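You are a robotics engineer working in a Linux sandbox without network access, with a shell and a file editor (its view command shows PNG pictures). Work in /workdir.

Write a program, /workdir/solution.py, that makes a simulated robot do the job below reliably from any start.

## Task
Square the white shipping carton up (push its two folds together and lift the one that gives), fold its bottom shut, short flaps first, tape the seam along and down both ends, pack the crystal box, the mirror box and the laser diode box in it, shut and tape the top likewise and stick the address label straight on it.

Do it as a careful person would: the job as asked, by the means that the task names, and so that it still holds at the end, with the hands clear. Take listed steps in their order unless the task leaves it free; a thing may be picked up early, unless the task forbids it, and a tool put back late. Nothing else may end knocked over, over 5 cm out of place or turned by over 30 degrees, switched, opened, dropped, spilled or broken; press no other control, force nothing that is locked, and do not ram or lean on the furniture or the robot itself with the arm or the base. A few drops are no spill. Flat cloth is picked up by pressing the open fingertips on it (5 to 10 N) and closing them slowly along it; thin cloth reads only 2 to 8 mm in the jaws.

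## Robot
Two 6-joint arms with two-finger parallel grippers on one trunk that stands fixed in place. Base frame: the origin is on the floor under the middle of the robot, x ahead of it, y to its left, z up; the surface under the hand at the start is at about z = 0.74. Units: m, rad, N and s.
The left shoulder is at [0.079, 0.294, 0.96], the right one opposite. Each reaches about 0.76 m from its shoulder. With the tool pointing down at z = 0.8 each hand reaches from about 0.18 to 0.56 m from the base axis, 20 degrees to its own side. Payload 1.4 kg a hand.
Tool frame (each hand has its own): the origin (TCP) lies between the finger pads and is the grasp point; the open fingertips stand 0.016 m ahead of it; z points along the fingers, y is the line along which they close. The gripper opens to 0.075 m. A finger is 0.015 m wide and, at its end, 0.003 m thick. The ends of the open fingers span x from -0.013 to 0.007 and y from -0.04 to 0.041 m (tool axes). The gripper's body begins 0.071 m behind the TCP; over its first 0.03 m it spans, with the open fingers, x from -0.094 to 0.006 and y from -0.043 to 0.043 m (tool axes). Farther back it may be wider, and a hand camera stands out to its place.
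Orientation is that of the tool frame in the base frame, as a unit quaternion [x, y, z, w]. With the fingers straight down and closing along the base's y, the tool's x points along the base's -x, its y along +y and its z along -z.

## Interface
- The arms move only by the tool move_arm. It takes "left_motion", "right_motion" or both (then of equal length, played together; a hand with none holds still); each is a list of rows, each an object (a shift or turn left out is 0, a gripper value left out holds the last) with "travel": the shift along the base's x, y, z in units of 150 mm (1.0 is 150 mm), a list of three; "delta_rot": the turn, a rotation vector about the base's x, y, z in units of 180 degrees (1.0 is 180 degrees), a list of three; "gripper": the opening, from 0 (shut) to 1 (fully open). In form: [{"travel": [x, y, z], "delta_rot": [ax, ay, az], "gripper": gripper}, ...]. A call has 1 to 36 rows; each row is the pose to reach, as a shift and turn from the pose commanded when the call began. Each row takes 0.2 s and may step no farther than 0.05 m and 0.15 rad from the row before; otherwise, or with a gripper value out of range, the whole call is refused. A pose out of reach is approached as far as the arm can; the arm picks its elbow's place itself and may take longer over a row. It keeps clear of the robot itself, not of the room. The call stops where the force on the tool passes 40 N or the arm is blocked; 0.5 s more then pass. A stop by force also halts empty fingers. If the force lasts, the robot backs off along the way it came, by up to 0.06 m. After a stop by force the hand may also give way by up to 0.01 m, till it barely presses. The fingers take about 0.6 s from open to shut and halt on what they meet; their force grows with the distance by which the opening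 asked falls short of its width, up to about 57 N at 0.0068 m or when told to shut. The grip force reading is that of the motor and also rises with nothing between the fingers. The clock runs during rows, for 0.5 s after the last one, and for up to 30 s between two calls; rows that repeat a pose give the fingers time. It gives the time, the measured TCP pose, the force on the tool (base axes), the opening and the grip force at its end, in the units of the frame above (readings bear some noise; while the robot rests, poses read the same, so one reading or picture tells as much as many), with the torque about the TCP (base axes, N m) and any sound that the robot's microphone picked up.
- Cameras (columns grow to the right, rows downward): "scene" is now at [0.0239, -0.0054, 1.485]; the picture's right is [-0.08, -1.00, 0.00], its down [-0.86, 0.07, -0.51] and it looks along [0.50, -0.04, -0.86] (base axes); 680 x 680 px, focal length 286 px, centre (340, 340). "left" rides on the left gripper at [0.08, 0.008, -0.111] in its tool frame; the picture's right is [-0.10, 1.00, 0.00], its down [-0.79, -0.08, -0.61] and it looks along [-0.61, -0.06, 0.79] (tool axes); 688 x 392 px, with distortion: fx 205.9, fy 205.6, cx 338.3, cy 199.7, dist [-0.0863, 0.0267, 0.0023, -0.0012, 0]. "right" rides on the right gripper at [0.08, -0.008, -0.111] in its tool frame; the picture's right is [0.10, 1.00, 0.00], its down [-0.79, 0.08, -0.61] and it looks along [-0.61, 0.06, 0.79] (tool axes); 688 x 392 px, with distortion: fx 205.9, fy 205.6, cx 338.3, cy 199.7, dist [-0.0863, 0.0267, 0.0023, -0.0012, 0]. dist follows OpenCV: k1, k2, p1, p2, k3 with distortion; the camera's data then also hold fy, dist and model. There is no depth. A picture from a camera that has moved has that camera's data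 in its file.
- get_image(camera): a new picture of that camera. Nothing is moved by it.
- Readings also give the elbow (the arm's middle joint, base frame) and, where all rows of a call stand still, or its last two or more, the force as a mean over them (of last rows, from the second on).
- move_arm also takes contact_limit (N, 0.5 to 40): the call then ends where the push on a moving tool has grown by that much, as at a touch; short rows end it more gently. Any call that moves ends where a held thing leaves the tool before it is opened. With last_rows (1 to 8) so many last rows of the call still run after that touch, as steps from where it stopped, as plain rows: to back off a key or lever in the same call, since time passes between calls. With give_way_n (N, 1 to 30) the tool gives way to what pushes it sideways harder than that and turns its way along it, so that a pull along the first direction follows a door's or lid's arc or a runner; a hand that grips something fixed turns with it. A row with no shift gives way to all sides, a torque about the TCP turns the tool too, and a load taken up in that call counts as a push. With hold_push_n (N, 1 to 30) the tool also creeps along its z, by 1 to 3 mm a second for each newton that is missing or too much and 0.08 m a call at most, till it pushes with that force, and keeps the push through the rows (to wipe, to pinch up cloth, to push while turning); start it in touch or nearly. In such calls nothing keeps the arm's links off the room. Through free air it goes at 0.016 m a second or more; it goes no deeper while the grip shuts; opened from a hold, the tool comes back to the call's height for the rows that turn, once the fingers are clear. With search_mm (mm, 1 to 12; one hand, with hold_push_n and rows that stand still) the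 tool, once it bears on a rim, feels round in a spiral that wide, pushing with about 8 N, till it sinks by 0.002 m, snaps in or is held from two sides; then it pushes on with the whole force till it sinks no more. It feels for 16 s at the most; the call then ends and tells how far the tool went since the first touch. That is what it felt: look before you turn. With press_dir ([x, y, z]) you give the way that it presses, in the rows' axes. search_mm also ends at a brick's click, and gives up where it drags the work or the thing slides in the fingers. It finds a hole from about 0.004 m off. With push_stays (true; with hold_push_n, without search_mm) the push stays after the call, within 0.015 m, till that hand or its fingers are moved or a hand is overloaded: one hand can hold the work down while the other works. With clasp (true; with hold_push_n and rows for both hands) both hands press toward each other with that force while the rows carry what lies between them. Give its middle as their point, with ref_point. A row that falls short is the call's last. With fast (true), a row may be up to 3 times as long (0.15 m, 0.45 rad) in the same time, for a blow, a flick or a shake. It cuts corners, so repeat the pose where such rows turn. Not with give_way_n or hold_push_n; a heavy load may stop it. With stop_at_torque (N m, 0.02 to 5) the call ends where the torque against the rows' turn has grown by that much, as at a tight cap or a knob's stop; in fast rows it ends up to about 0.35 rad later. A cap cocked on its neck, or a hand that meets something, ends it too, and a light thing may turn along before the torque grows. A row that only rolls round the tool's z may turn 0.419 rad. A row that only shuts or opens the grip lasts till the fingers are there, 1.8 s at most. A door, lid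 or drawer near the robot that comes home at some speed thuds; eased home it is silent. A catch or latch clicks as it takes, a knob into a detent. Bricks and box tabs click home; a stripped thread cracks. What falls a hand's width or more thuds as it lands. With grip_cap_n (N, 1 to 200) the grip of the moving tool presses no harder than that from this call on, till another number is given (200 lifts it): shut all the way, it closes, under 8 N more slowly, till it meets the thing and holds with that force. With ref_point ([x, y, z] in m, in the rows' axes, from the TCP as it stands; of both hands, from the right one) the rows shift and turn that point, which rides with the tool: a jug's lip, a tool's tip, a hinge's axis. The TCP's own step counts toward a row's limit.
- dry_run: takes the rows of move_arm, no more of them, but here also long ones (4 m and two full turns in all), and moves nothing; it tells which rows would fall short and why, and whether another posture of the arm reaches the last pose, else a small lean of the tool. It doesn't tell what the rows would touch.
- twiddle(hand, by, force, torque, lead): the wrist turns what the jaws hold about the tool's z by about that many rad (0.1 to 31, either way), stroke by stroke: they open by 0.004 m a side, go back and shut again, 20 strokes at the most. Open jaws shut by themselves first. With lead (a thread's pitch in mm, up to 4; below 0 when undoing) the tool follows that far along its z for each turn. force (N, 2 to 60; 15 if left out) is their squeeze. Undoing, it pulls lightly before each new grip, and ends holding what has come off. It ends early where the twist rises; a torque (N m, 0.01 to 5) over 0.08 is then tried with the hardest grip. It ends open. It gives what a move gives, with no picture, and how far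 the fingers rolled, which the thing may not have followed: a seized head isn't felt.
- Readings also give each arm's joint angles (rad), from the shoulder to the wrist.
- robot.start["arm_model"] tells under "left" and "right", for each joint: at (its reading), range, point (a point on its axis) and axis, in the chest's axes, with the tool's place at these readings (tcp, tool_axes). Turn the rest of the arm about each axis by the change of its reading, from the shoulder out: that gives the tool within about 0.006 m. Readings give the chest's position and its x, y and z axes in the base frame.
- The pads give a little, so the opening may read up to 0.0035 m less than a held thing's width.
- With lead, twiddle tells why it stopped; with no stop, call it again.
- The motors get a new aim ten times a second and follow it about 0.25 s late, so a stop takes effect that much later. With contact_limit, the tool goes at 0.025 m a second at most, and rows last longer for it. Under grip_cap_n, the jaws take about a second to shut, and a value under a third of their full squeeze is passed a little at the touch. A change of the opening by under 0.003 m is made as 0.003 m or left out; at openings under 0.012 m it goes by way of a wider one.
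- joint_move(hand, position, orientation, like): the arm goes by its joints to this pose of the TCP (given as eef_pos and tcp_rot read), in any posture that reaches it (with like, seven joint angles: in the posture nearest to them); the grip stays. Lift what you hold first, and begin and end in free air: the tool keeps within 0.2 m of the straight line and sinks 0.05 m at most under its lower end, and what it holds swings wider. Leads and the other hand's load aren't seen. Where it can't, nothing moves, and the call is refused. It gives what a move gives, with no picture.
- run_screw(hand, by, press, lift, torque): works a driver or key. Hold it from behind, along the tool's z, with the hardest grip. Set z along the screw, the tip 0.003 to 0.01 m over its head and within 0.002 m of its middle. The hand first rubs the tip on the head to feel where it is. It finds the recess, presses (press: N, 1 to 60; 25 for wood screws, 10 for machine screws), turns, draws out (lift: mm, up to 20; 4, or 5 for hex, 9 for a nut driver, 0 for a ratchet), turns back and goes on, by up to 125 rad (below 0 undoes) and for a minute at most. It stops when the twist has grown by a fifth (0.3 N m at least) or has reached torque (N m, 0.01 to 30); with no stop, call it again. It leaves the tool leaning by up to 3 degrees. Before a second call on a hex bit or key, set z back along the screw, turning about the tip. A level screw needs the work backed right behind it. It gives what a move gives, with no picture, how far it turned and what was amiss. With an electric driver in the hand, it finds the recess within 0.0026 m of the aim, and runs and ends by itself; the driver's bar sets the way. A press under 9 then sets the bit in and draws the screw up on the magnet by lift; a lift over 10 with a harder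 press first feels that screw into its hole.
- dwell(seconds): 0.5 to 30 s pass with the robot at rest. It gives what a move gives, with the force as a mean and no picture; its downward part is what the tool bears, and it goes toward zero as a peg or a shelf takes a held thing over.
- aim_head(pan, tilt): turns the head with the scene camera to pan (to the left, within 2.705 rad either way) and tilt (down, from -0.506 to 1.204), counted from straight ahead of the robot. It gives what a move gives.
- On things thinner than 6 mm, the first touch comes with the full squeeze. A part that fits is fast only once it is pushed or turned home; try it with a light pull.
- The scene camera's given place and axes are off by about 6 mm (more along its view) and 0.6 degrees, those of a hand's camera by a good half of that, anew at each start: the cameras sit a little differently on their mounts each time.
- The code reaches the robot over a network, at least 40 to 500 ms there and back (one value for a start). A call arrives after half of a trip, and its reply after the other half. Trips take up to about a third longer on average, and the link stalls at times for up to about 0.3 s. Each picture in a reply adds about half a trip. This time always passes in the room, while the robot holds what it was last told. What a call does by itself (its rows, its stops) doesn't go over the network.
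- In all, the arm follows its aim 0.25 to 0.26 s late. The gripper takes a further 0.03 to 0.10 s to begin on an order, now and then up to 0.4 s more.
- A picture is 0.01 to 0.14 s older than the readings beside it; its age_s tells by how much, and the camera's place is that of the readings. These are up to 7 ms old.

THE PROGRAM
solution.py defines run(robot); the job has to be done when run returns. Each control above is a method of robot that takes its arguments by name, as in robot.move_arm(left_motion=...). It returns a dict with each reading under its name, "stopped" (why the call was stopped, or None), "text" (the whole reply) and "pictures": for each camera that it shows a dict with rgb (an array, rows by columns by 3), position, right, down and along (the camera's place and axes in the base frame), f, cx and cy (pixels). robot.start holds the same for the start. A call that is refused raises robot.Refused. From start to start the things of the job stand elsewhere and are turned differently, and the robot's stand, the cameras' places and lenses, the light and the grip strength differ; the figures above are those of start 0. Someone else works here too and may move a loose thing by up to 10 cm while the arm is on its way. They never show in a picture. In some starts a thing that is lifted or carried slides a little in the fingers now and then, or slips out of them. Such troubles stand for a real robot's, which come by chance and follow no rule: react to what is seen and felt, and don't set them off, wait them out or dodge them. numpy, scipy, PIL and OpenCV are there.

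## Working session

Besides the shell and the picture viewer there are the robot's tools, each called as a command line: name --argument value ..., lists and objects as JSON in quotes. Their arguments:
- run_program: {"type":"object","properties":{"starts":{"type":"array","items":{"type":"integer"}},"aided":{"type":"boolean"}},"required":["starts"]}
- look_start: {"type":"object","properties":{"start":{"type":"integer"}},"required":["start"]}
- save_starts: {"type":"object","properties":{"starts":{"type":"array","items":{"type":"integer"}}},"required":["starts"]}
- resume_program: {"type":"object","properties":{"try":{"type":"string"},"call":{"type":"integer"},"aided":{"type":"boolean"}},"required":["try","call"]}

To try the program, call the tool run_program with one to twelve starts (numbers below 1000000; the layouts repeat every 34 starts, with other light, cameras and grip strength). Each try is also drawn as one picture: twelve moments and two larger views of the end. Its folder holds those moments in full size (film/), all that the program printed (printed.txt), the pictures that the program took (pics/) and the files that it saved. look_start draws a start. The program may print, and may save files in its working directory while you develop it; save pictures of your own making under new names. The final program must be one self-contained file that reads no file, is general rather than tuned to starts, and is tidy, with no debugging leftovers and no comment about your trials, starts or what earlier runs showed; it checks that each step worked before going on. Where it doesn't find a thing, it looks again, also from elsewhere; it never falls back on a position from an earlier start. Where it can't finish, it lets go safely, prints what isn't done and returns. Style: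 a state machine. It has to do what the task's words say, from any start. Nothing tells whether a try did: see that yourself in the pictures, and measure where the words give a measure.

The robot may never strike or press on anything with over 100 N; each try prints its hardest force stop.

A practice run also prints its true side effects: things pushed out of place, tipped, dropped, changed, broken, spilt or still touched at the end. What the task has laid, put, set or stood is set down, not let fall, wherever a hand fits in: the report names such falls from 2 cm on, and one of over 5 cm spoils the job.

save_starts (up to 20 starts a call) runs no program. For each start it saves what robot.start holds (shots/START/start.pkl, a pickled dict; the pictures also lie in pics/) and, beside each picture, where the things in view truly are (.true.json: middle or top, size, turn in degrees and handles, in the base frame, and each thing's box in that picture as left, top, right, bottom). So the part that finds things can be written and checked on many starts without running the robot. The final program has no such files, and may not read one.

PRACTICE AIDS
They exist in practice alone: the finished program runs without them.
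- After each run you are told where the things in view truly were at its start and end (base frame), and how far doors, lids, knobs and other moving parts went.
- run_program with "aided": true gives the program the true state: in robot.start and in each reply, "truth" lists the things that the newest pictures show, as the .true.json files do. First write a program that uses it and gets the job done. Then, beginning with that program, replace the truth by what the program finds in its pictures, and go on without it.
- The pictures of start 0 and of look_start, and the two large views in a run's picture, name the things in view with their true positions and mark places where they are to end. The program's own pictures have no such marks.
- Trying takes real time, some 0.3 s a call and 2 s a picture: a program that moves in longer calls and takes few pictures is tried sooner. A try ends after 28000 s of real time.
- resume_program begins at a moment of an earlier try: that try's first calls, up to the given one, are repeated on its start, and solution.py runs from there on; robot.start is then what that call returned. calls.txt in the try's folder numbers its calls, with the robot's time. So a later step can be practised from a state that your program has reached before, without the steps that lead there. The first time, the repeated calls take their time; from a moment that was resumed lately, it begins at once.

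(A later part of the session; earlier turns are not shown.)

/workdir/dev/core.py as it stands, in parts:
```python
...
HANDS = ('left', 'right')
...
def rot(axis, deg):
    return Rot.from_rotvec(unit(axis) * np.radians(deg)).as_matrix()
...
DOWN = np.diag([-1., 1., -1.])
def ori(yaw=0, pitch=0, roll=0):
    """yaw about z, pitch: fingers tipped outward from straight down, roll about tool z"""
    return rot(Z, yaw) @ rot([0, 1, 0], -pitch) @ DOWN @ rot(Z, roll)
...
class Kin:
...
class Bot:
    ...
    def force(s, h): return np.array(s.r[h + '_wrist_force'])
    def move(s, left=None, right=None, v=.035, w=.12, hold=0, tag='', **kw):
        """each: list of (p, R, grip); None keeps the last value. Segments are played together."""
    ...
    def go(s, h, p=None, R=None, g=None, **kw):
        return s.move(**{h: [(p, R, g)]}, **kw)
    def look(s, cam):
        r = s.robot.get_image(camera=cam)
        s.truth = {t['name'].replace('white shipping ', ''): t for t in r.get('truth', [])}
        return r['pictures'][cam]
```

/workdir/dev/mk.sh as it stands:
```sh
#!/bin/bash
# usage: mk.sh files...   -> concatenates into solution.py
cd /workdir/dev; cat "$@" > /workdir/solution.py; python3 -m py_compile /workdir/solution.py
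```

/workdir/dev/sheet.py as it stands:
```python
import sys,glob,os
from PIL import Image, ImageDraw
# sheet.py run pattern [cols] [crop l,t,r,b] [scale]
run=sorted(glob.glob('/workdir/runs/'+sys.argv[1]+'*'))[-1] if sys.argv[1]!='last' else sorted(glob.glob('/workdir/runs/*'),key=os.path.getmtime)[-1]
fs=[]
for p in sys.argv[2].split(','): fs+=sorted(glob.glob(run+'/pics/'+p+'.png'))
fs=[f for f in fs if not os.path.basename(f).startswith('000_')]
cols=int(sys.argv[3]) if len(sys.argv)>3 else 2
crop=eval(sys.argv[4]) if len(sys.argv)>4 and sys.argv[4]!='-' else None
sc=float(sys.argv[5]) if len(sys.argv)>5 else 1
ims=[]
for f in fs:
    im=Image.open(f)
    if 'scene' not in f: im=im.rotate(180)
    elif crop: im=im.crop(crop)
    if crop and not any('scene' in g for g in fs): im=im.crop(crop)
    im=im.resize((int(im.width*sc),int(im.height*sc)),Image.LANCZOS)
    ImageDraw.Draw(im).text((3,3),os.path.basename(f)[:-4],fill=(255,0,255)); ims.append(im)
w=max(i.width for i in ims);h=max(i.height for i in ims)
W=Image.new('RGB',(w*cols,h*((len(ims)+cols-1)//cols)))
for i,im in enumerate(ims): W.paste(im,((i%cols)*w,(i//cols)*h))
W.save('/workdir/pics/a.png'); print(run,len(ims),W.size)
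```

View /workdir/pics/a.png

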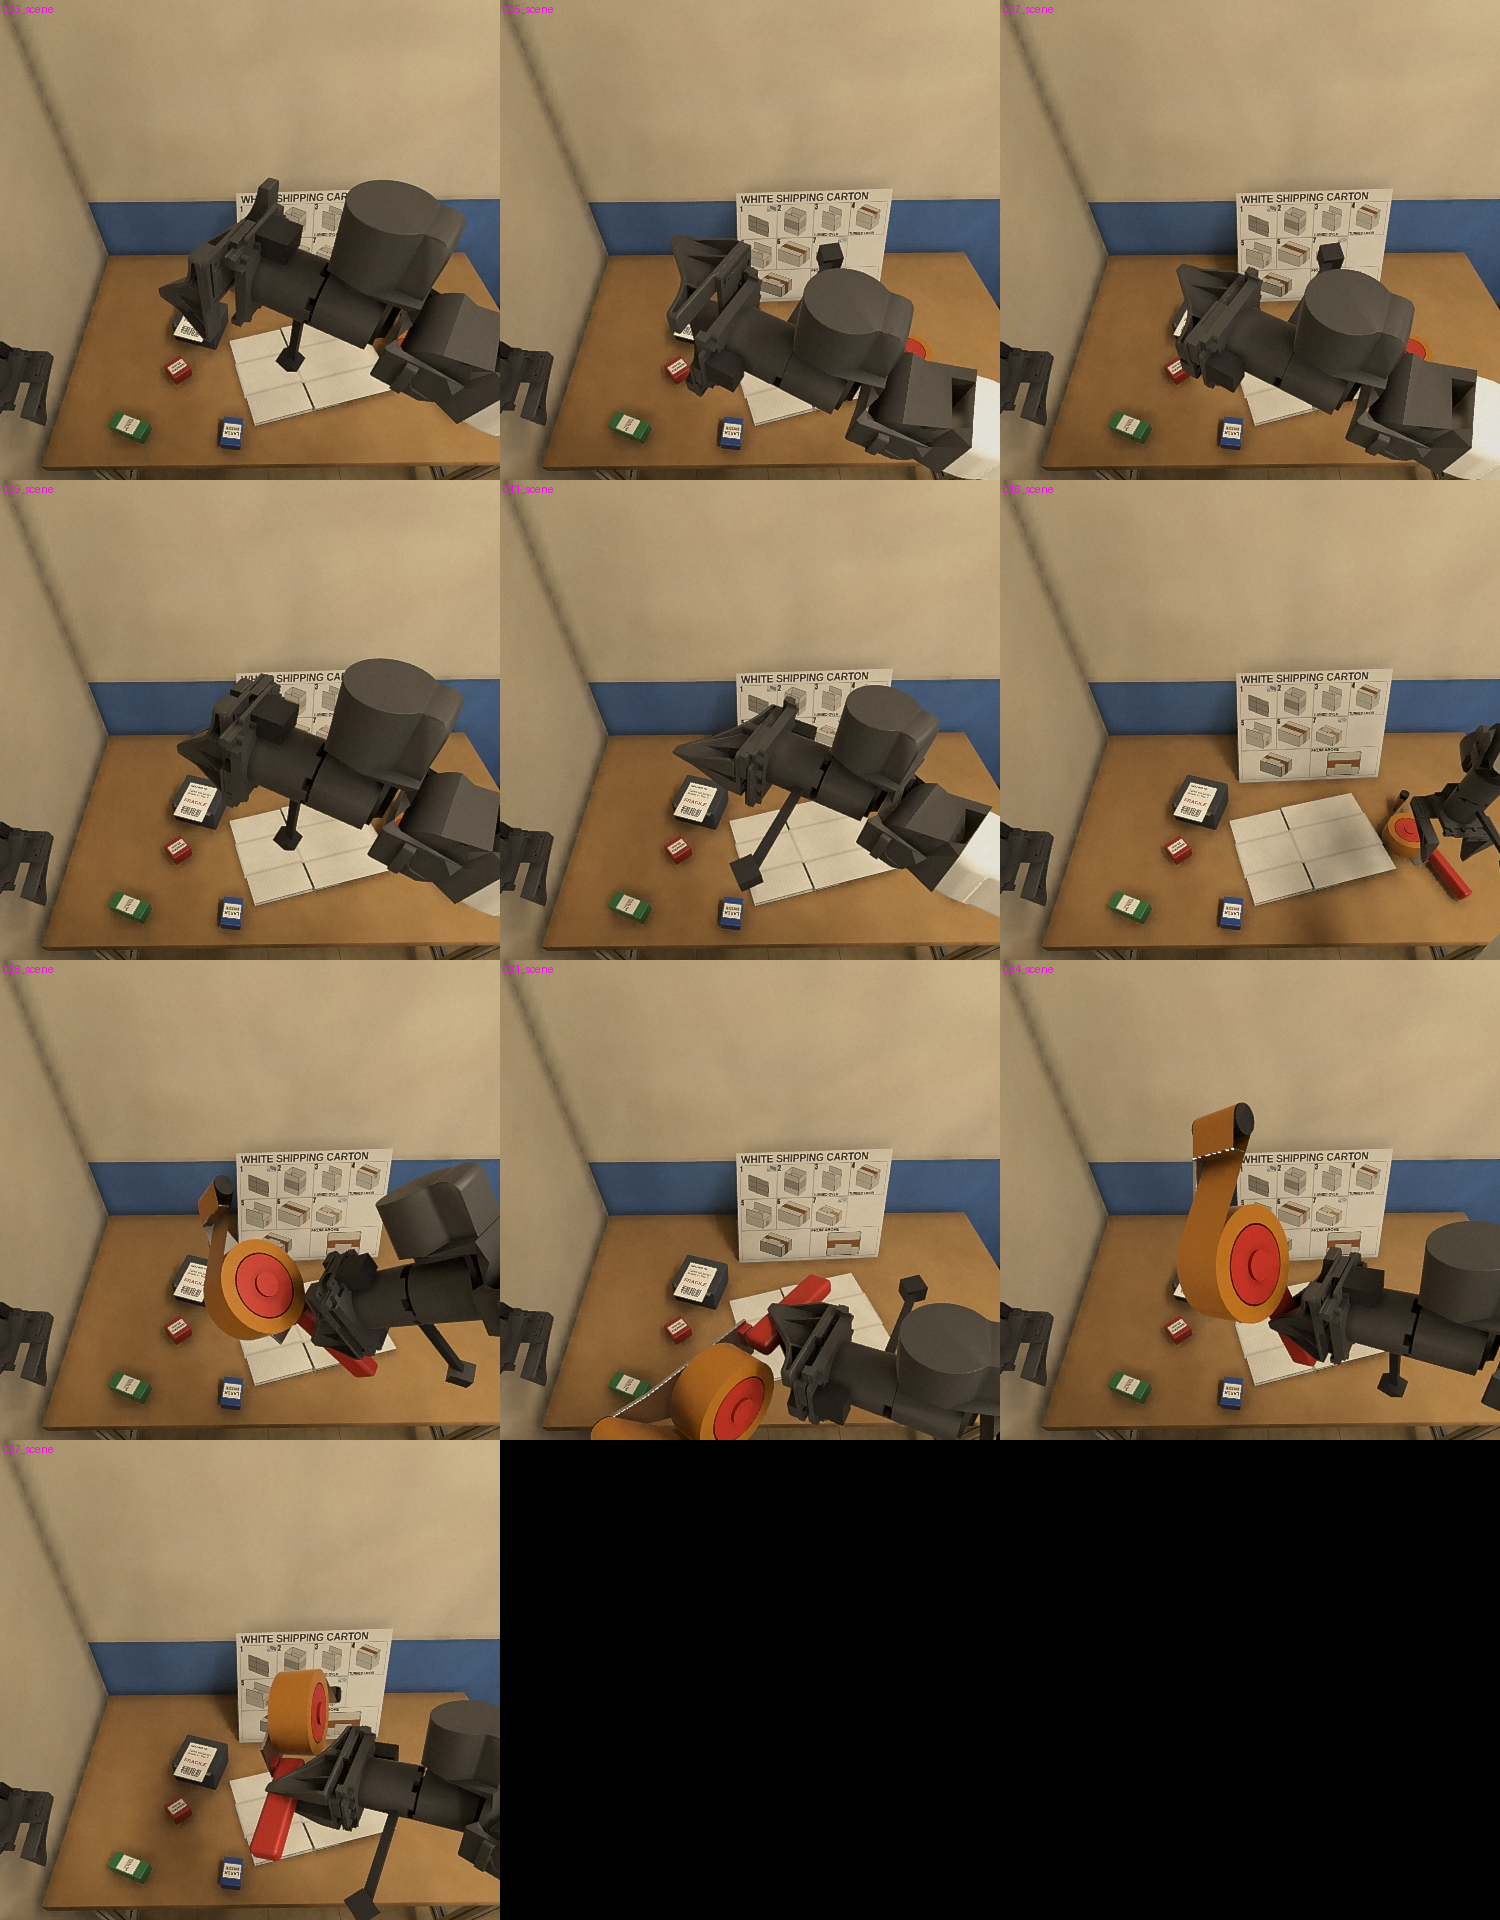

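```bash
cd /workdir; python3 - <<'E'
from PIL import Image
r='runs/006_start1/pics/'
W=Image.new('RGB',(1500,800))
W.paste(Image.open(r+'028_scene.png').crop((270,200,420,400)).resize((600,800),Image.LANCZOS),(0,0))
W.paste(Image.open(r+'034_scene.png').crop((250,130,400,330)).resize((600,800),Image.LANCZOS),(600,0))
W.paste(Image.open(r+'031_scene.png').crop((150,380,300,530)).resize((300,300),Image.LANCZOS),(1200,0))
W.save('pics/a.png')
E
cat runs/006_start1/calls.txt | tail -18 | tr '\n' ';'
cat > dev/e1.py <<'E'
def run(robot):
    b=Bot(robot)
    # gun head held flat in front of the left camera
    b.go('right',[.27,-.12,1.0],ori(50,10)); 
    for p,R in [([.40,.16,1.02],ori(-50,-5)),([.45,.14,1.0],ori(-70,0)),([.45,.10,1.07],ori(-70,0))]:
        pass
    b.go('right',[.22,-.16,1.22],ori(50,40,10)); b.look('scene')
    b.go('right',[.16,-.16,1.28],ori(65,60,10)); b.look('scene')
    b.go('right',[.16,-.16,1.28],ori(65,70,40)); b.look('scene')
    b.go('right',[.16,-.16,1.28],ori(65,60,-30)); b.look('scene')
E
dev/mk.sh core.py e1.py
```

```text
18 30.0 s get_image;19 32.2 s move_arm;20 32.5 s get_image;21 35.3 s move_arm;22 35.5 s get_image;23 38.4 s move_arm;24 40.3 s move_arm;25 40.6 s get_image;26 40.9 s get_image;27 44.3 s move_arm;28 44.5 s get_image;29 44.9 s get_image;30 48.1 s move_arm;31 48.4 s get_image;32 48.7 s get_image;33 52.0 s move_arm;34 52.2 s get_image;35 52.6 s get_image;
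```

View /workdir/pics/a.png

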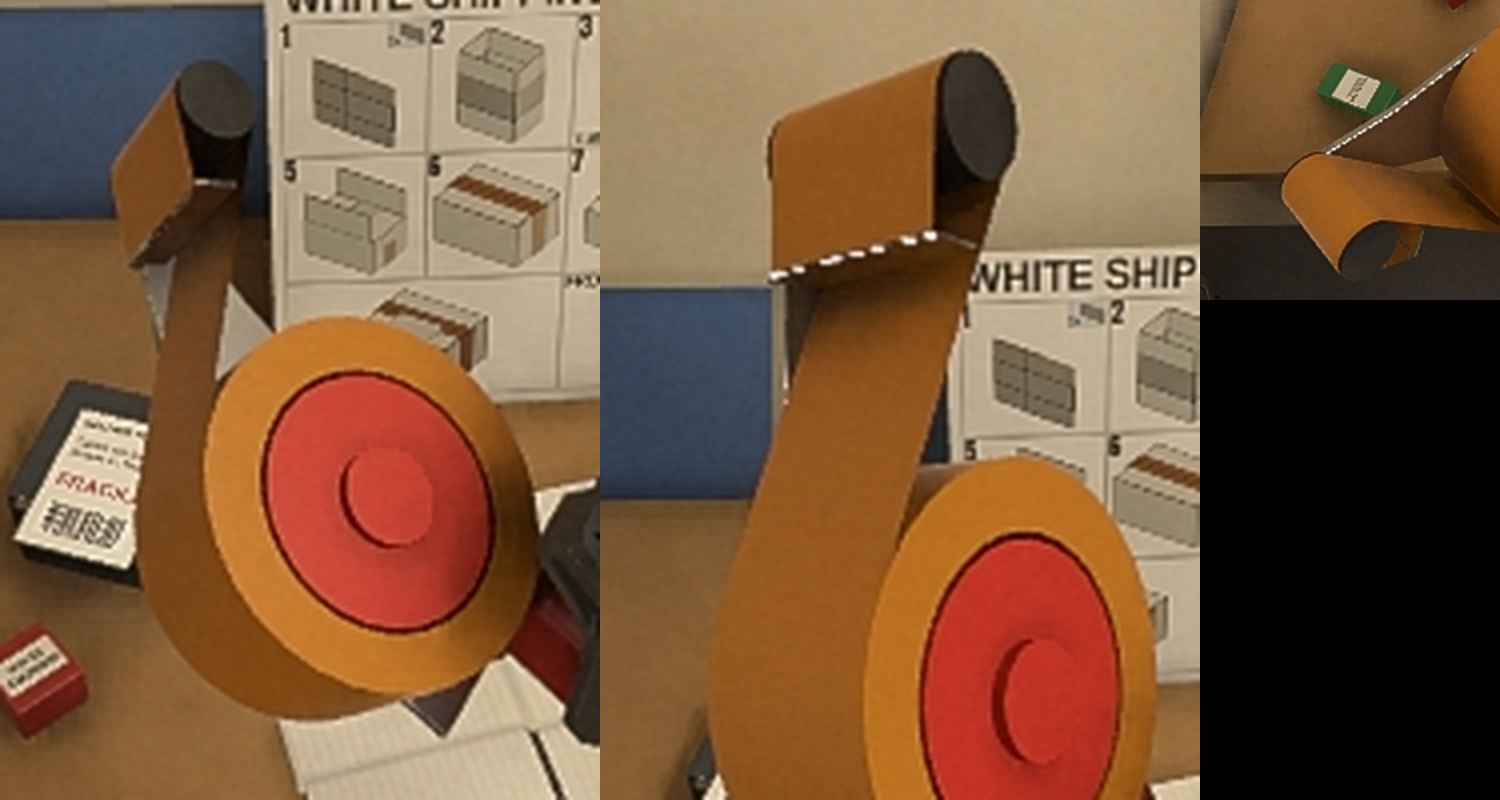

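resume_program --try "006_start1" --call 22 --aided true

```text
start 1: the program ran to its end; ended at 49 s after 9 calls; force stops 0; side effects: pk gun is still touched; picture: runs/007_start1/film.png
truly, at the start (base frame, m): white shipping carton middle [0.477, -0.109, 0.742], turned -76.0 degrees; crystal box middle [0.322, 0.25, 0.757], turned 158.0 degrees; white shipping carton inside top [0.434, -0.12, 0.818], turned -76.0 degrees; mirror box middle [0.473, 0.154, 0.757], turned 129.0 degrees; laser diode box middle [0.307, 0.017, 0.755], turned 83.0 degrees; address label middle [0.586, 0.11, 0.815], turned -108.0 degrees; white shipping carton left bottom flap middle [0.386, -0.096, 0.748], turned to 0.0 degrees (shut 90.0, open 0.0); white shipping carton front bottom flap middle [0.391, -0.131, 0.742], turned to 0.0 degrees (shut 90.0, open 0.0); white shipping carton left wall middle [0.468, -0.075, 0.748], turned to 2.0 degrees (shut 90.0, open 0.0); white shipping carton back bottom flap middle [0.427, -0.276, 0.751], turned to 0.0 degrees (shut 90.0, open 0.0); white shipping carton back wall middle [0.513, -0.254, 0.751], turned to 178.0 degrees (shut 90.0, open 0.0); white shipping carton left top flap middle [0.551, -0.054, 0.748], turned to 0.0 degrees (shut 90.0, open 0.0); white shipping carton front top flap middle [0.563, -0.087, 0.742], turned to 0.0 degrees (shut 90.0, open 0.0); label feeder middle [0.61, 0.102, 0.777], turned -108.0 degrees; white shipping carton back top flap middle [0.599, -0.233, 0.751], turned to 0.0 degrees (shut 90.0, open 0.0); red tape gun middle [0.472, -0.453, 0.769], turned 19.0 degrees
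truly, at the end (base frame, m): white shipping carton middle [0.477, -0.109, 0.742], turned -76.0 degrees; crystal box middle [0.322, 0.25, 0.757], turned 158.0 degrees; white shipping carton inside top [0.434, -0.12, 0.818], turned -76.0 degrees; mirror box middle [0.473, 0.154, 0.757], turned 129.0 degrees; laser diode box middle [0.307, 0.017, 0.755], turned 83.0 degrees; address label middle [0.586, 0.11, 0.815], turned -108.0 degrees; red tape gun middle [0.129, -0.108, 1.318], turned 106.0 degrees
truly, parts that move: white shipping carton left bottom flap turns from 90 (shut) to 0 (open) degrees: 0 at the start, 0 to 0 on the way, 0 at the end; white shipping carton front bottom flap turns from 90 (shut) to 0 (open) degrees: 0 at the start, 0 to 0 on the way, 0 at the end; white shipping carton left wall turns from 90 (shut) to 0 (open) degrees: 2 at the start, 2 to 2 on the way, 2 at the end; white shipping carton back bottom flap turns from 90 (shut) to 0 (open) degrees: 0 at the start, 0 to 0 on the way, 0 at the end; white shipping carton back wall turns from 90 (shut) to 0 (open) degrees: 178 at the start, 178 to 178 on the way, 178 at the end; white shipping carton left top flap turns from 90 (shut) to 0 (open) degrees: 0 at the start, 0 to 0 on the way, 0 at the end; white shipping carton front top flap turns from 90 (shut) to 0 (open) degrees: 0 at the start, 0 to 0 on the way, 0 at the end; white shipping carton back top flap turns from 90 (shut) to 0 (open) degrees: 0 at the start, 0 to 0 on the way, 0 at the end
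[38.8]  r: p[0.269, -0.131, 1.004] e[-1, -11, 4] a1.5 F[1.7, 1.4, -3.2] g0.0218/51.8 
[40.7]  r: p[0.234, -0.158, 1.159] e[14, 2, -61] a11.1 F[0.0, 1.0, -5.1] g0.0218/51.6  right hand out of reach, approached as far as the arm can: row 6 (row 6: joint 4 at its end (1 is at the shoulder); short by 0.031 m and 0.07 rad)
[42.8]  r: p[0.165, -0.156, 1.276] e[5, 4, -4] a2.8 F[-1.2, 3.1, -8.0] g0.0218/52.0 
[45.0]  r: p[0.169, -0.156, 1.278] e[9, 4, -2] a6.1 F[-0.7, 3.8, -6.5] g0.0218/52.1 
[48.3]  r: p[0.164, -0.16, 1.272] e[4, 0, -8] a4.3 F[0.6, -1.0, -9.0] g0.0218/52.2
```

```bash
cd /workdir; python3 dev/sheet.py last '*_scene' 2 100,0,680,500 1.2
```

```text
/workdir/runs/007_start1 4 (1392, 1200)
```

View /workdir/pics/a.png

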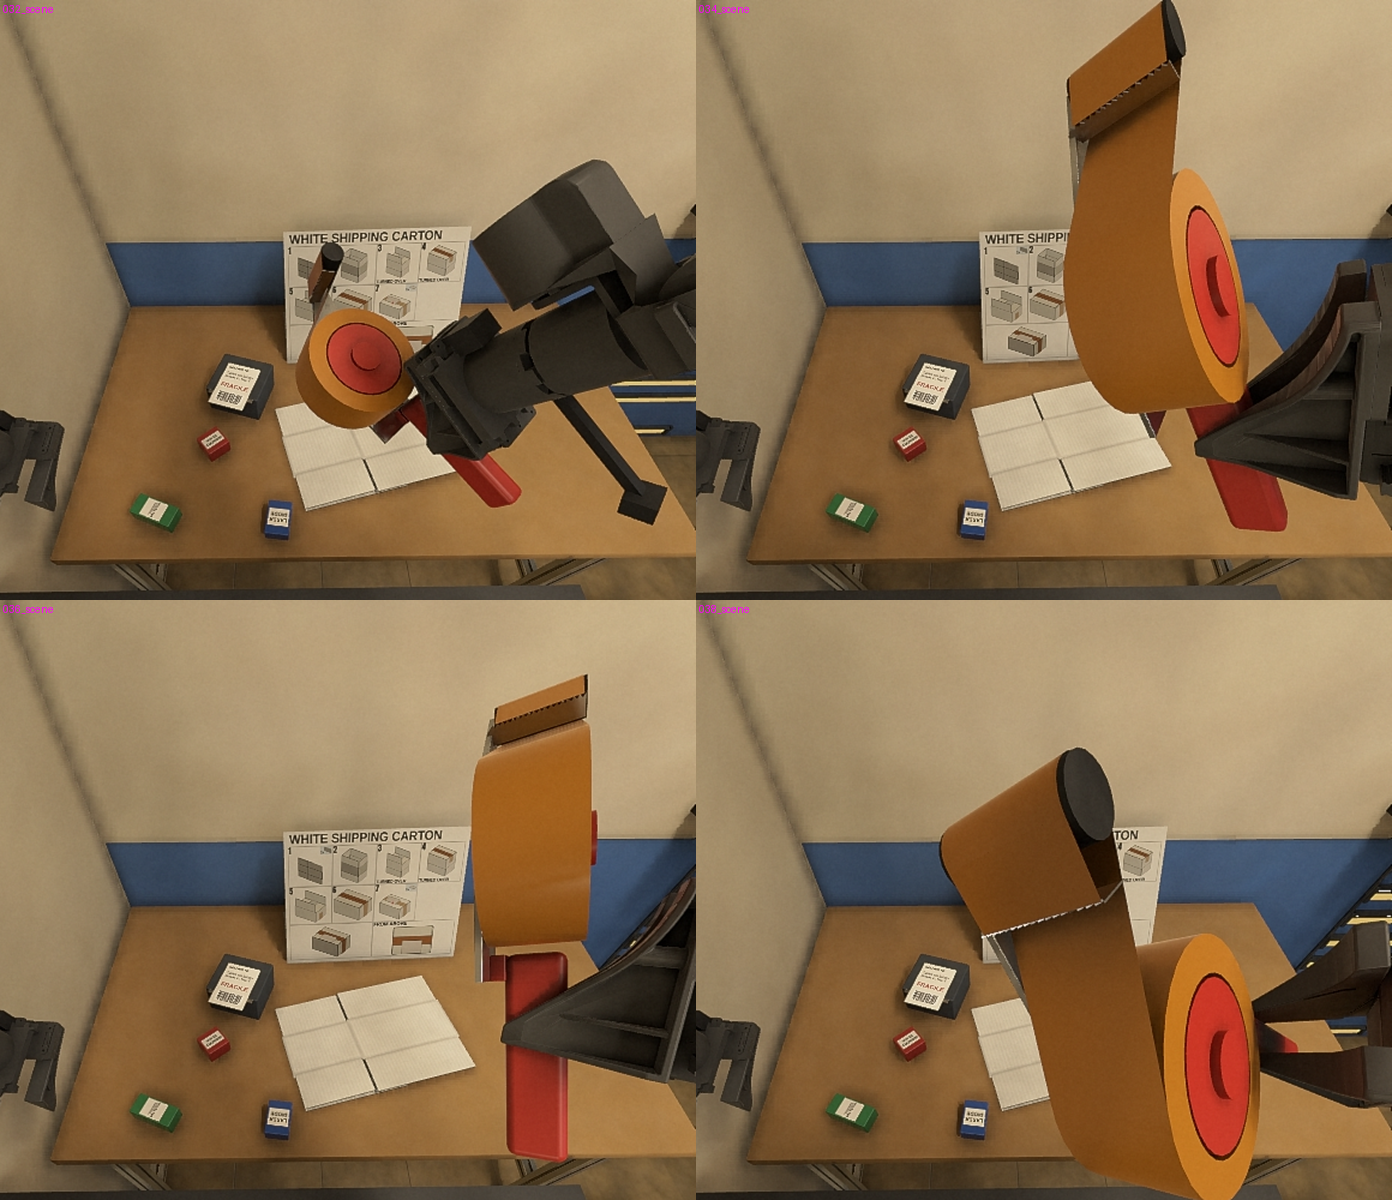

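```bash
cd /workdir; cat > dev/cam.py <<'E'
class Cam:
    def __init__(s, d):
        s.rgb = d.get('rgb'); s.p = np.array(d['position'], float)
        s.R = Rot.from_matrix(np.column_stack([d['right'], d['down'], d['along']])).as_matrix()
        s.K = np.array([[d['f'], 0, d['cx']], [0, d.get('fy', d['f']), d['cy']], [0, 0, 1.]])
        s.dist = np.array(d.get('dist', np.zeros(5)), float)
    def px(s, P):
        c = (np.asarray(P, float) - s.p) @ s.R
        x = c[..., 0] / np.maximum(c[..., 2], 1e-3); y = c[..., 1] / np.maximum(c[..., 2], 1e-3)
        k1, k2, p1, p2, k3 = s.dist; r2 = x * x + y * y; k = 1 + r2 * (k1 + r2 * (k2 + r2 * k3))
        u = x * k + 2 * p1 * x * y + p2 * (r2 + 2 * x * x); v = y * k + p1 * (r2 + 2 * y * y) + 2 * p2 * x * y
        return np.stack([u * s.K[0, 0] + s.K[0, 2], v * s.K[1, 1] + s.K[1, 2]], -1)
    def ray(s, uv):
        uv = np.asarray(uv, float)
        n = cv2.undistortPointsIter(uv.reshape(-1, 1, 2), s.K, s.dist, None, None, (3, 30, 1e-6)).reshape(-1, 2)
        return (np.c_[n, np.ones(len(n))] @ s.R.T).reshape(uv.shape[:-1] + (3,))
    def on(s, uv, z=.74, n=Z):
        d = s.ray(uv)
        return s.p + d * ((z - s.p @ n) / (d @ n))[..., None]
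    def rectify(s, o, ex, ey, nx, ny):
        g = np.asarray(o) + np.arange(nx)[None, :, None] * np.asarray(ex) + np.arange(ny)[:, None, None] * np.asarray(ey)
        m = s.px(g).astype(np.float32)
        return cv2.remap(s.rgb, m[..., 0], m[..., 1], cv2.INTER_CUBIC)
E
cat > dev/dv.py <<'E'
import json,glob,os,pickle
from PIL import Image
exec(open('/workdir/dev/core.py').read()); exec(open('/workdir/dev/cam.py').read())
def load(f):
    d=json.load(open(f+'.json')); d['rgb']=np.array(Image.open(f+'.png').convert('RGB')); return Cam(d)
def save(a,n='a'): Image.fromarray(a).save(f'/workdir/pics/{n}.png')
S0=pickle.load(open('/workdir/shots/0/start.pkl','rb'))
KIN={h:Kin(S0['arm_model'][h]) for h in HANDS}
E
python3 - <<'E'
exec(open('/workdir/dev/dv.py').read())
R=rot(Z,19); H=np.array([.389,-.5,0])
out=[]
for f in ['runs/004_start1/pics/003_scene','runs/005_start1/pics/036_right','runs/005_start1/pics/026_right']:
    c=load(f); row=[]
    for z in (.795,.743):
        o=H+R@[-.08,.11,z]
        a=c.rectify(o,R[:,0]*.0005,-R[:,1]*.0005,720,360).copy()
        for x in range(-80,280,20): cv2.line(a,((x+80)*2,0),((x+80)*2,360),(0,255,255) if x%100==0 else (0,120,120),1)
        for y in range(-60,110,20): cv2.line(a,(0,(110-y)*2),(720,(110-y)*2),(0,255,255) if y==0 else (0,120,120),1)
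        row.append(a)
    out.append(np.hstack(row))
save(np.vstack(out))
E
```

```text
(no output)
```

View /workdir/pics/a.png

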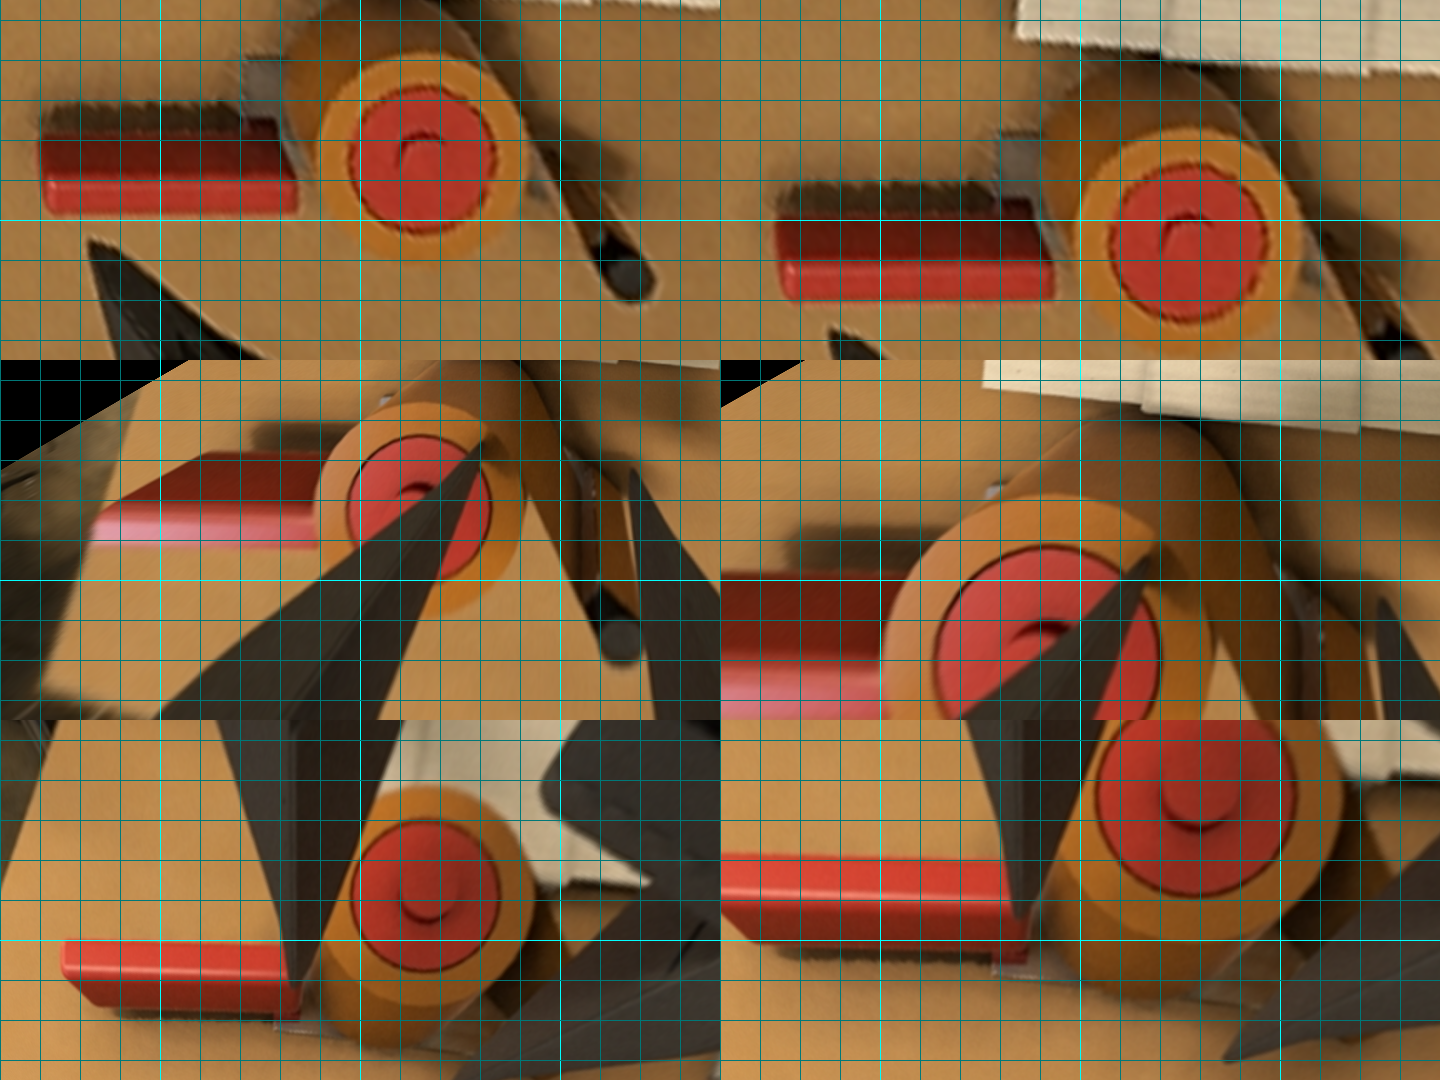

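```bash
cd /workdir; cat > dev/aid.py <<'E'
def TR(b):
    return {t['name'].replace('white shipping ', ''): t for t in b.r.get('truth', [])}
def tr(b, more=()):
    T = TR(b); o = '   T:'
    if 'carton' in T: t = T['carton']; o += f" C{t['centre']} y{t['yaw']} t{t['tilt']}"
    for k, t in T.items():
        if 'now' in t: o += ' ' + ''.join(w[:2] if i == 0 else w[0] for i, w in enumerate(k.split()[1:3])) + f"={t['now']:.0f}"
        if k in more: o += f" {k[:8]}{t['centre']} y{t['yaw']} t{t['tilt']}"
    print(o)
E
cat > dev/e2.py <<'E'
def run(robot):
    b=Bot(robot)
    b.move(left=[([.27,.33,.98],ori(0,10),0)],right=[([.27,-.4,.98],ori(-30,10))])
    b.look('scene'); t=b.truth['carton']; C=np.array(t['centre']); C[2]=.74; yaw=t['yaw']+90
    M=rot(Z,yaw); u=-M[:,1]  # u: to the right
    LF=C-.11*u; RF=C+.26*u; H=C+.11*u
    RL=M@rot([1,0,0],-35)@DOWN; RR=ori(yaw-90,0)
    tipL=lambda p: p-RL@[0,0,.016]
    tipR=lambda p: p-RR@[.007,0,.016]
    b.move(left=[(tipL(LF-.025*u+.08*Z),RL)],right=[(tipR(RF+.02*u+.12*Z),RR)])
    b.move(left=[(tipL(LF-.025*u-.002*Z),RL)],right=[(tipR(RF+.02*u-.002*Z),RR)],v=.015); b.look('left'); b.look('right'); b.look('scene')
    b.move(left=[(tipL(LF+.002*u-.002*Z),RL)],right=[(tipR(RF-.012*u-.002*Z),RR)],v=.005); tr(b)
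    for a in (5,10,20,35,50,70,90):
        b.go('right',tipR(H+.15*(np.cos(np.radians(a))*u+np.sin(np.radians(a))*Z)-.015*u-(.002+a*.0002)*Z),v=.006); tr(b)
        if a in (10,35,90): b.look('scene')
    b.go('right',b.cmd['right'][0]+.06*u,v=.006); tr(b); b.look('scene')
    b.r=robot.dwell(seconds=5); tr(b)
E
dev/mk.sh core.py aid.py e2.py
```

```text
(no output)
```

run_program --starts '[20]' --aided true

```text
start 20: the program ran to its end; ended at 37 s after 21 calls; force stops 0; side effects: pk carton right is still touched; pk carton left is still touched; picture: runs/008_start20/film.png
truly, at the start (base frame, m): white shipping carton middle [0.41, -0.111, 0.742], turned -88.0 degrees; crystal box middle [0.315, 0.209, 0.757], turned 171.0 degrees; white shipping carton inside top [0.365, -0.113, 0.818], turned -88.0 degrees; mirror box middle [0.371, 0.118, 0.757], turned -10.0 degrees; laser diode box middle [0.462, 0.199, 0.755], turned 42.0 degrees; address label middle [0.578, 0.125, 0.815], turned -105.0 degrees; white shipping carton front bottom flap middle [0.321, -0.114, 0.742], turned to 0.0 degrees (shut 90.0, open 0.0); white shipping carton left bottom flap middle [0.324, -0.079, 0.748], turned to 0.0 degrees (shut 90.0, open 0.0); white shipping carton back bottom flap middle [0.326, -0.264, 0.751], turned to 0.0 degrees (shut 90.0, open 0.0); white shipping carton left wall middle [0.409, -0.076, 0.748], turned to 2.0 degrees (shut 90.0, open 0.0); white shipping carton back wall middle [0.415, -0.261, 0.751], turned to 178.0 degrees (shut 90.0, open 0.0); white shipping carton left top flap middle [0.493, -0.073, 0.748], turned to 0.0 degrees (shut 90.0, open 0.0); white shipping carton front top flap middle [0.498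, -0.108, 0.742], turned to 0.0 degrees (shut 90.0, open 0.0); white shipping carton back top flap middle [0.503, -0.258, 0.751], turned to 0.0 degrees (shut 90.0, open 0.0); label feeder middle [0.604, 0.119, 0.777], turned -105.0 degrees
truly, at the end (base frame, m): white shipping carton middle [0.417, -0.101, 0.745], turned -90.0 degrees; crystal box middle [0.315, 0.209, 0.757], turned 171.0 degrees; white shipping carton inside top [0.371, -0.1, 0.821], turned -90.0 degrees; mirror box middle [0.371, 0.118, 0.757], turned -10.0 degrees; laser diode box middle [0.462, 0.199, 0.755], turned 42.0 degrees; address label middle [0.578, 0.125, 0.815], turned -105.0 degrees; white shipping carton left wall middle [0.415, -0.017, 0.816], turned to 68.1 degrees (shut 90.0, open 0.0); white shipping carton left bottom flap middle [0.33, -0.017, 0.814], turned to 0.0 degrees (shut 90.0, open 0.0); white shipping carton left top flap middle [0.5, -0.016, 0.818], turned to 0.0 degrees (shut 90.0, open 0.0); white shipping carton right bottom flap middle [0.331, -0.24, 0.815], turned to -0.0 degrees (shut 90.0, open 0.0); white shipping carton back wall middle [0.414, -0.155, 0.889], turned to 111.9 degrees (shut 90.0, open 0.0); white shipping carton front bottom flap middle [0.329, -0.102, 0.743], turned to 1.2 degrees (shut 90.0, open 0.0); white shipping carton back top flap middle [0.503, -0.155, 0.891], turned to 0.0 degrees (shut 90.0, open 0.0); white shipping carton back bottom flap middle [0.325, -0.155, 0.886], turned to 0.0 degrees (shut 90.0, open 0.0); label feeder middle [0.604, 0.119, 0.777], turned -105.0 degrees; red tape gun middle [0.559, -0.506, 0.769], turned -3.0 degrees
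truly, parts that move: white shipping carton front bottom flap turns from 90 (shut) to 0 (open) degrees: 0 at the start, 0 to 1.2 on the way, 1.2 at the end; white shipping carton left bottom flap turns from 90 (shut) to 0 (open) degrees: 0 at the start, 0 to 0 on the way, 0 at the end; white shipping carton back bottom flap turns from 90 (shut) to 0 (open) degrees: 0 at the start, 0 to 0 on the way, 0 at the end; white shipping carton left wall turns from 90 (shut) to 0 (open) degrees: 2 at the start, 2 to 90.8 on the way, 68.1 at the end; white shipping carton back wall turns from 90 (shut) to 0 (open) degrees: 178 at the start, 89.2 to 178 on the way, 111.9 at the end; white shipping carton left top flap turns from 90 (shut) to 0 (open) degrees: 0 at the start, 0 to 0 on the way, 0 at the end; white shipping carton front top flap turns from 90 (shut) to 0 (open) degrees: 0 at the start, 0 to 0.4 on the way, 0.4 at the end; white shipping carton back top flap turns from 90 (shut) to 0 (open) degrees: 0 at the start, 0 to 0 on the way, 0 at the end
[2.3]  l: p[0.27, 0.33, 0.98] e[-1, 0, 0] a0.2 F[2.5, -0.8, 2.0] g0.0000/41.7 r: p[0.269, -0.399, 0.978] e[-1, 1, -1] a0.7 F[-1.5, 1.9, -1.9] g0.0750/0.0 
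[5.9]  l: p[0.404, 0.035, 0.833] e[-1, 2, 0] a0.4 F[-5.0, 2.0, 0.6] g0.0000/41.8 r: p[0.418, -0.4, 0.877] e[-2, -2, 1] a0.3 F[-3.1, 1.0, -0.4] g0.0750/0.1 
[8.5]  l: p[0.406, 0.033, 0.76] e[1, 0, 9] a0.4 F[-0.2, 1.7, 4.8] g0.0000/41.4 r: p[0.421, -0.4, 0.756] e[1, -2, 2] a0.4 F[0.1, -0.6, 2.9] g0.0750/0.1 
[12.0]  l: p[0.407, 0.007, 0.76] e[1, 1, 9] a0.5 F[-1.5, 3.0, 2.5] g0.0000/41.7 r: p[0.424, -0.377, 0.757] e[5, -11, 3] a2.0 F[-0.1, -3.5, 2.4] g0.0750/0.0 
   T: C[0.41, -0.11, 0.742] y-88.0 t0 lew=2 baw=178 let=0 leb=0 bat=0 frt=0 bab=0 frb=0
[13.4]  r: p[0.423, -0.376, 0.763] e[4, -13, -3] a2.4 F[2.0, -3.9, -1.1] g0.0750/0.1 
   T: C[0.411, -0.11, 0.743] y-89.0 t1 lew=2 baw=178 let=0 leb=0 bat=0 frt=0 bab=0 frb=0
[14.9]  r: p[0.422, -0.375, 0.775] e[3, -14, -3] a2.6 F[0.4, -3.2, -0.8] g0.0750/0.2 
   T: C[0.411, -0.11, 0.747] y-89.0 t3 lew=2 baw=178 let=0 leb=0 bat=0 frt=0 bab=0 frb=0
[17.2]  r: p[0.421, -0.372, 0.797] e[3, -18, -4] a3.5 F[0.3, -4.1, -0.6] g0.0750/0.2 
   T: C[0.411, -0.109, 0.754] y-89.0 t6 lew=2 baw=178 let=0 leb=0 bat=0 frb=0 bab=0
[19.4]  r: p[0.423, -0.365, 0.83] e[5, -29, -3] a5.8 F[-0.8, -7.6, -0.1] g0.0750/0.0 
   T: C[0.414, -0.108, 0.764] y-89.0 t11 lew=2 leb=0 baw=178 let=0 bat=0 frb=0 bab=0
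[22.1]  r: p[0.424, -0.354, 0.859] e[7, -45, 0] a9.3 F[0.0, -10.3, 1.5] g0.0750/0.0 
   T: C[0.416, -0.104, 0.772] y-89.0 t16 lew=2 leb=0 baw=178 let=0 frb=0 bat=0 frt=0 bab=0
[24.8]  r: p[0.423, -0.337, 0.884] e[7, -73, 3] a15.5 F[-0.9, -16.2, 4.3] g0.0750/0.0 
   T: C[0.417, -0.097, 0.78] y-90.0 t20 lew=2 leb=0 baw=178 let=0 frb=0 bat=0 frt=0 bab=0
[27.4]  r: p[0.421, -0.223, 0.893] e[8, -10, 7] a3.9 F[1.4, -0.8, 1.1] g0.0750/0.1 
   T: C[0.418, -0.102, 0.744] y-90.0 t1 lew=90 leb=0 let=0 baw=90 frb=1 bat=0 bab=0 frt=0
[30.8]  r: p[0.417, -0.277, 0.885] e[1, -4, -1] a1.6 F[-1.6, -0.5, -1.2] g0.0750/0.0 
   T: C[0.417, -0.101, 0.745] y-90.0 t2 lew=68 leb=0 let=0 rib=-0 baw=112 frb=1 bat=0 bab=0
   T: C[0.417, -0.101, 0.745] y-90.0 t2 lew=68 leb=0 let=0 rib=-0 baw=112 frb=1 bat=0 bab=0
```

```bash
cd /workdir; python3 dev/sheet.py last '*_scene' 3 180,180,580,450 1.2
```

```text
/workdir/runs/008_start20 6 (1440, 648)
```

View /workdir/pics/a.png

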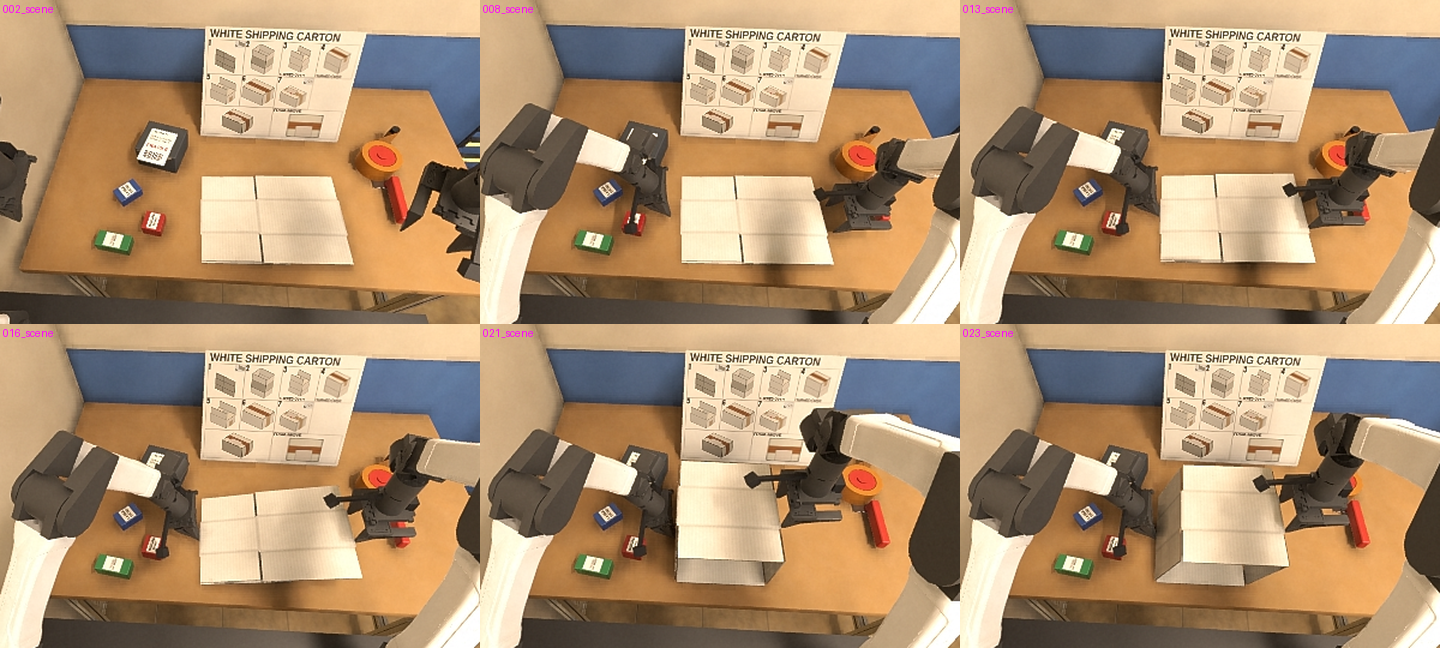

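```bash
cd /workdir; cat > dev/e2.py <<'E'
def run(robot):
    b=Bot(robot); b.verbose=False
    b.go('right',b.cmd['right'][0]+[0,-.09,0],v=.006); tr(b)
    b.r=robot.dwell(seconds=5); tr(b)
    b.look('scene'); t=b.truth['carton']; C=np.array(t['centre']); C[2]=.74; yaw=t['yaw']+90
    M=rot(Z,yaw); u=-M[:,1]  # u: to the right
    LF=C-.11*u; RF=C+.26*u; H=C+.11*u
    RL=M@rot([1,0,0],-55)@DOWN; RR=ori(yaw-90,0)
    tipL=lambda p: p-RL@[0,0,.016]
    tipR=lambda p: p-RR@[.007,0,.016]
    b.go('left',tipL(LF+.002*u+.004*Z),RL)
    arc=lambda a: tipR(H+.15*(np.cos(np.radians(a))*u+np.sin(np.radians(a))*Z)-.005*u-.02*Z)
    for A,T in ((90,5),(105,1),(120,1)):
        b.move(right=[(arc(a),) for a in range(40,A+1,5)],v=.012); b.r=robot.dwell(seconds=T); tr(b); print(b.force('right'))
        b.move(right=[(arc(a),) for a in range(A,39,-5)],v=.012); tr(b); b.r=robot.dwell(seconds=10); tr(b)
    b.look('scene')
E
dev/mk.sh core.py aid.py e2.py
```

```text
(no output)
```

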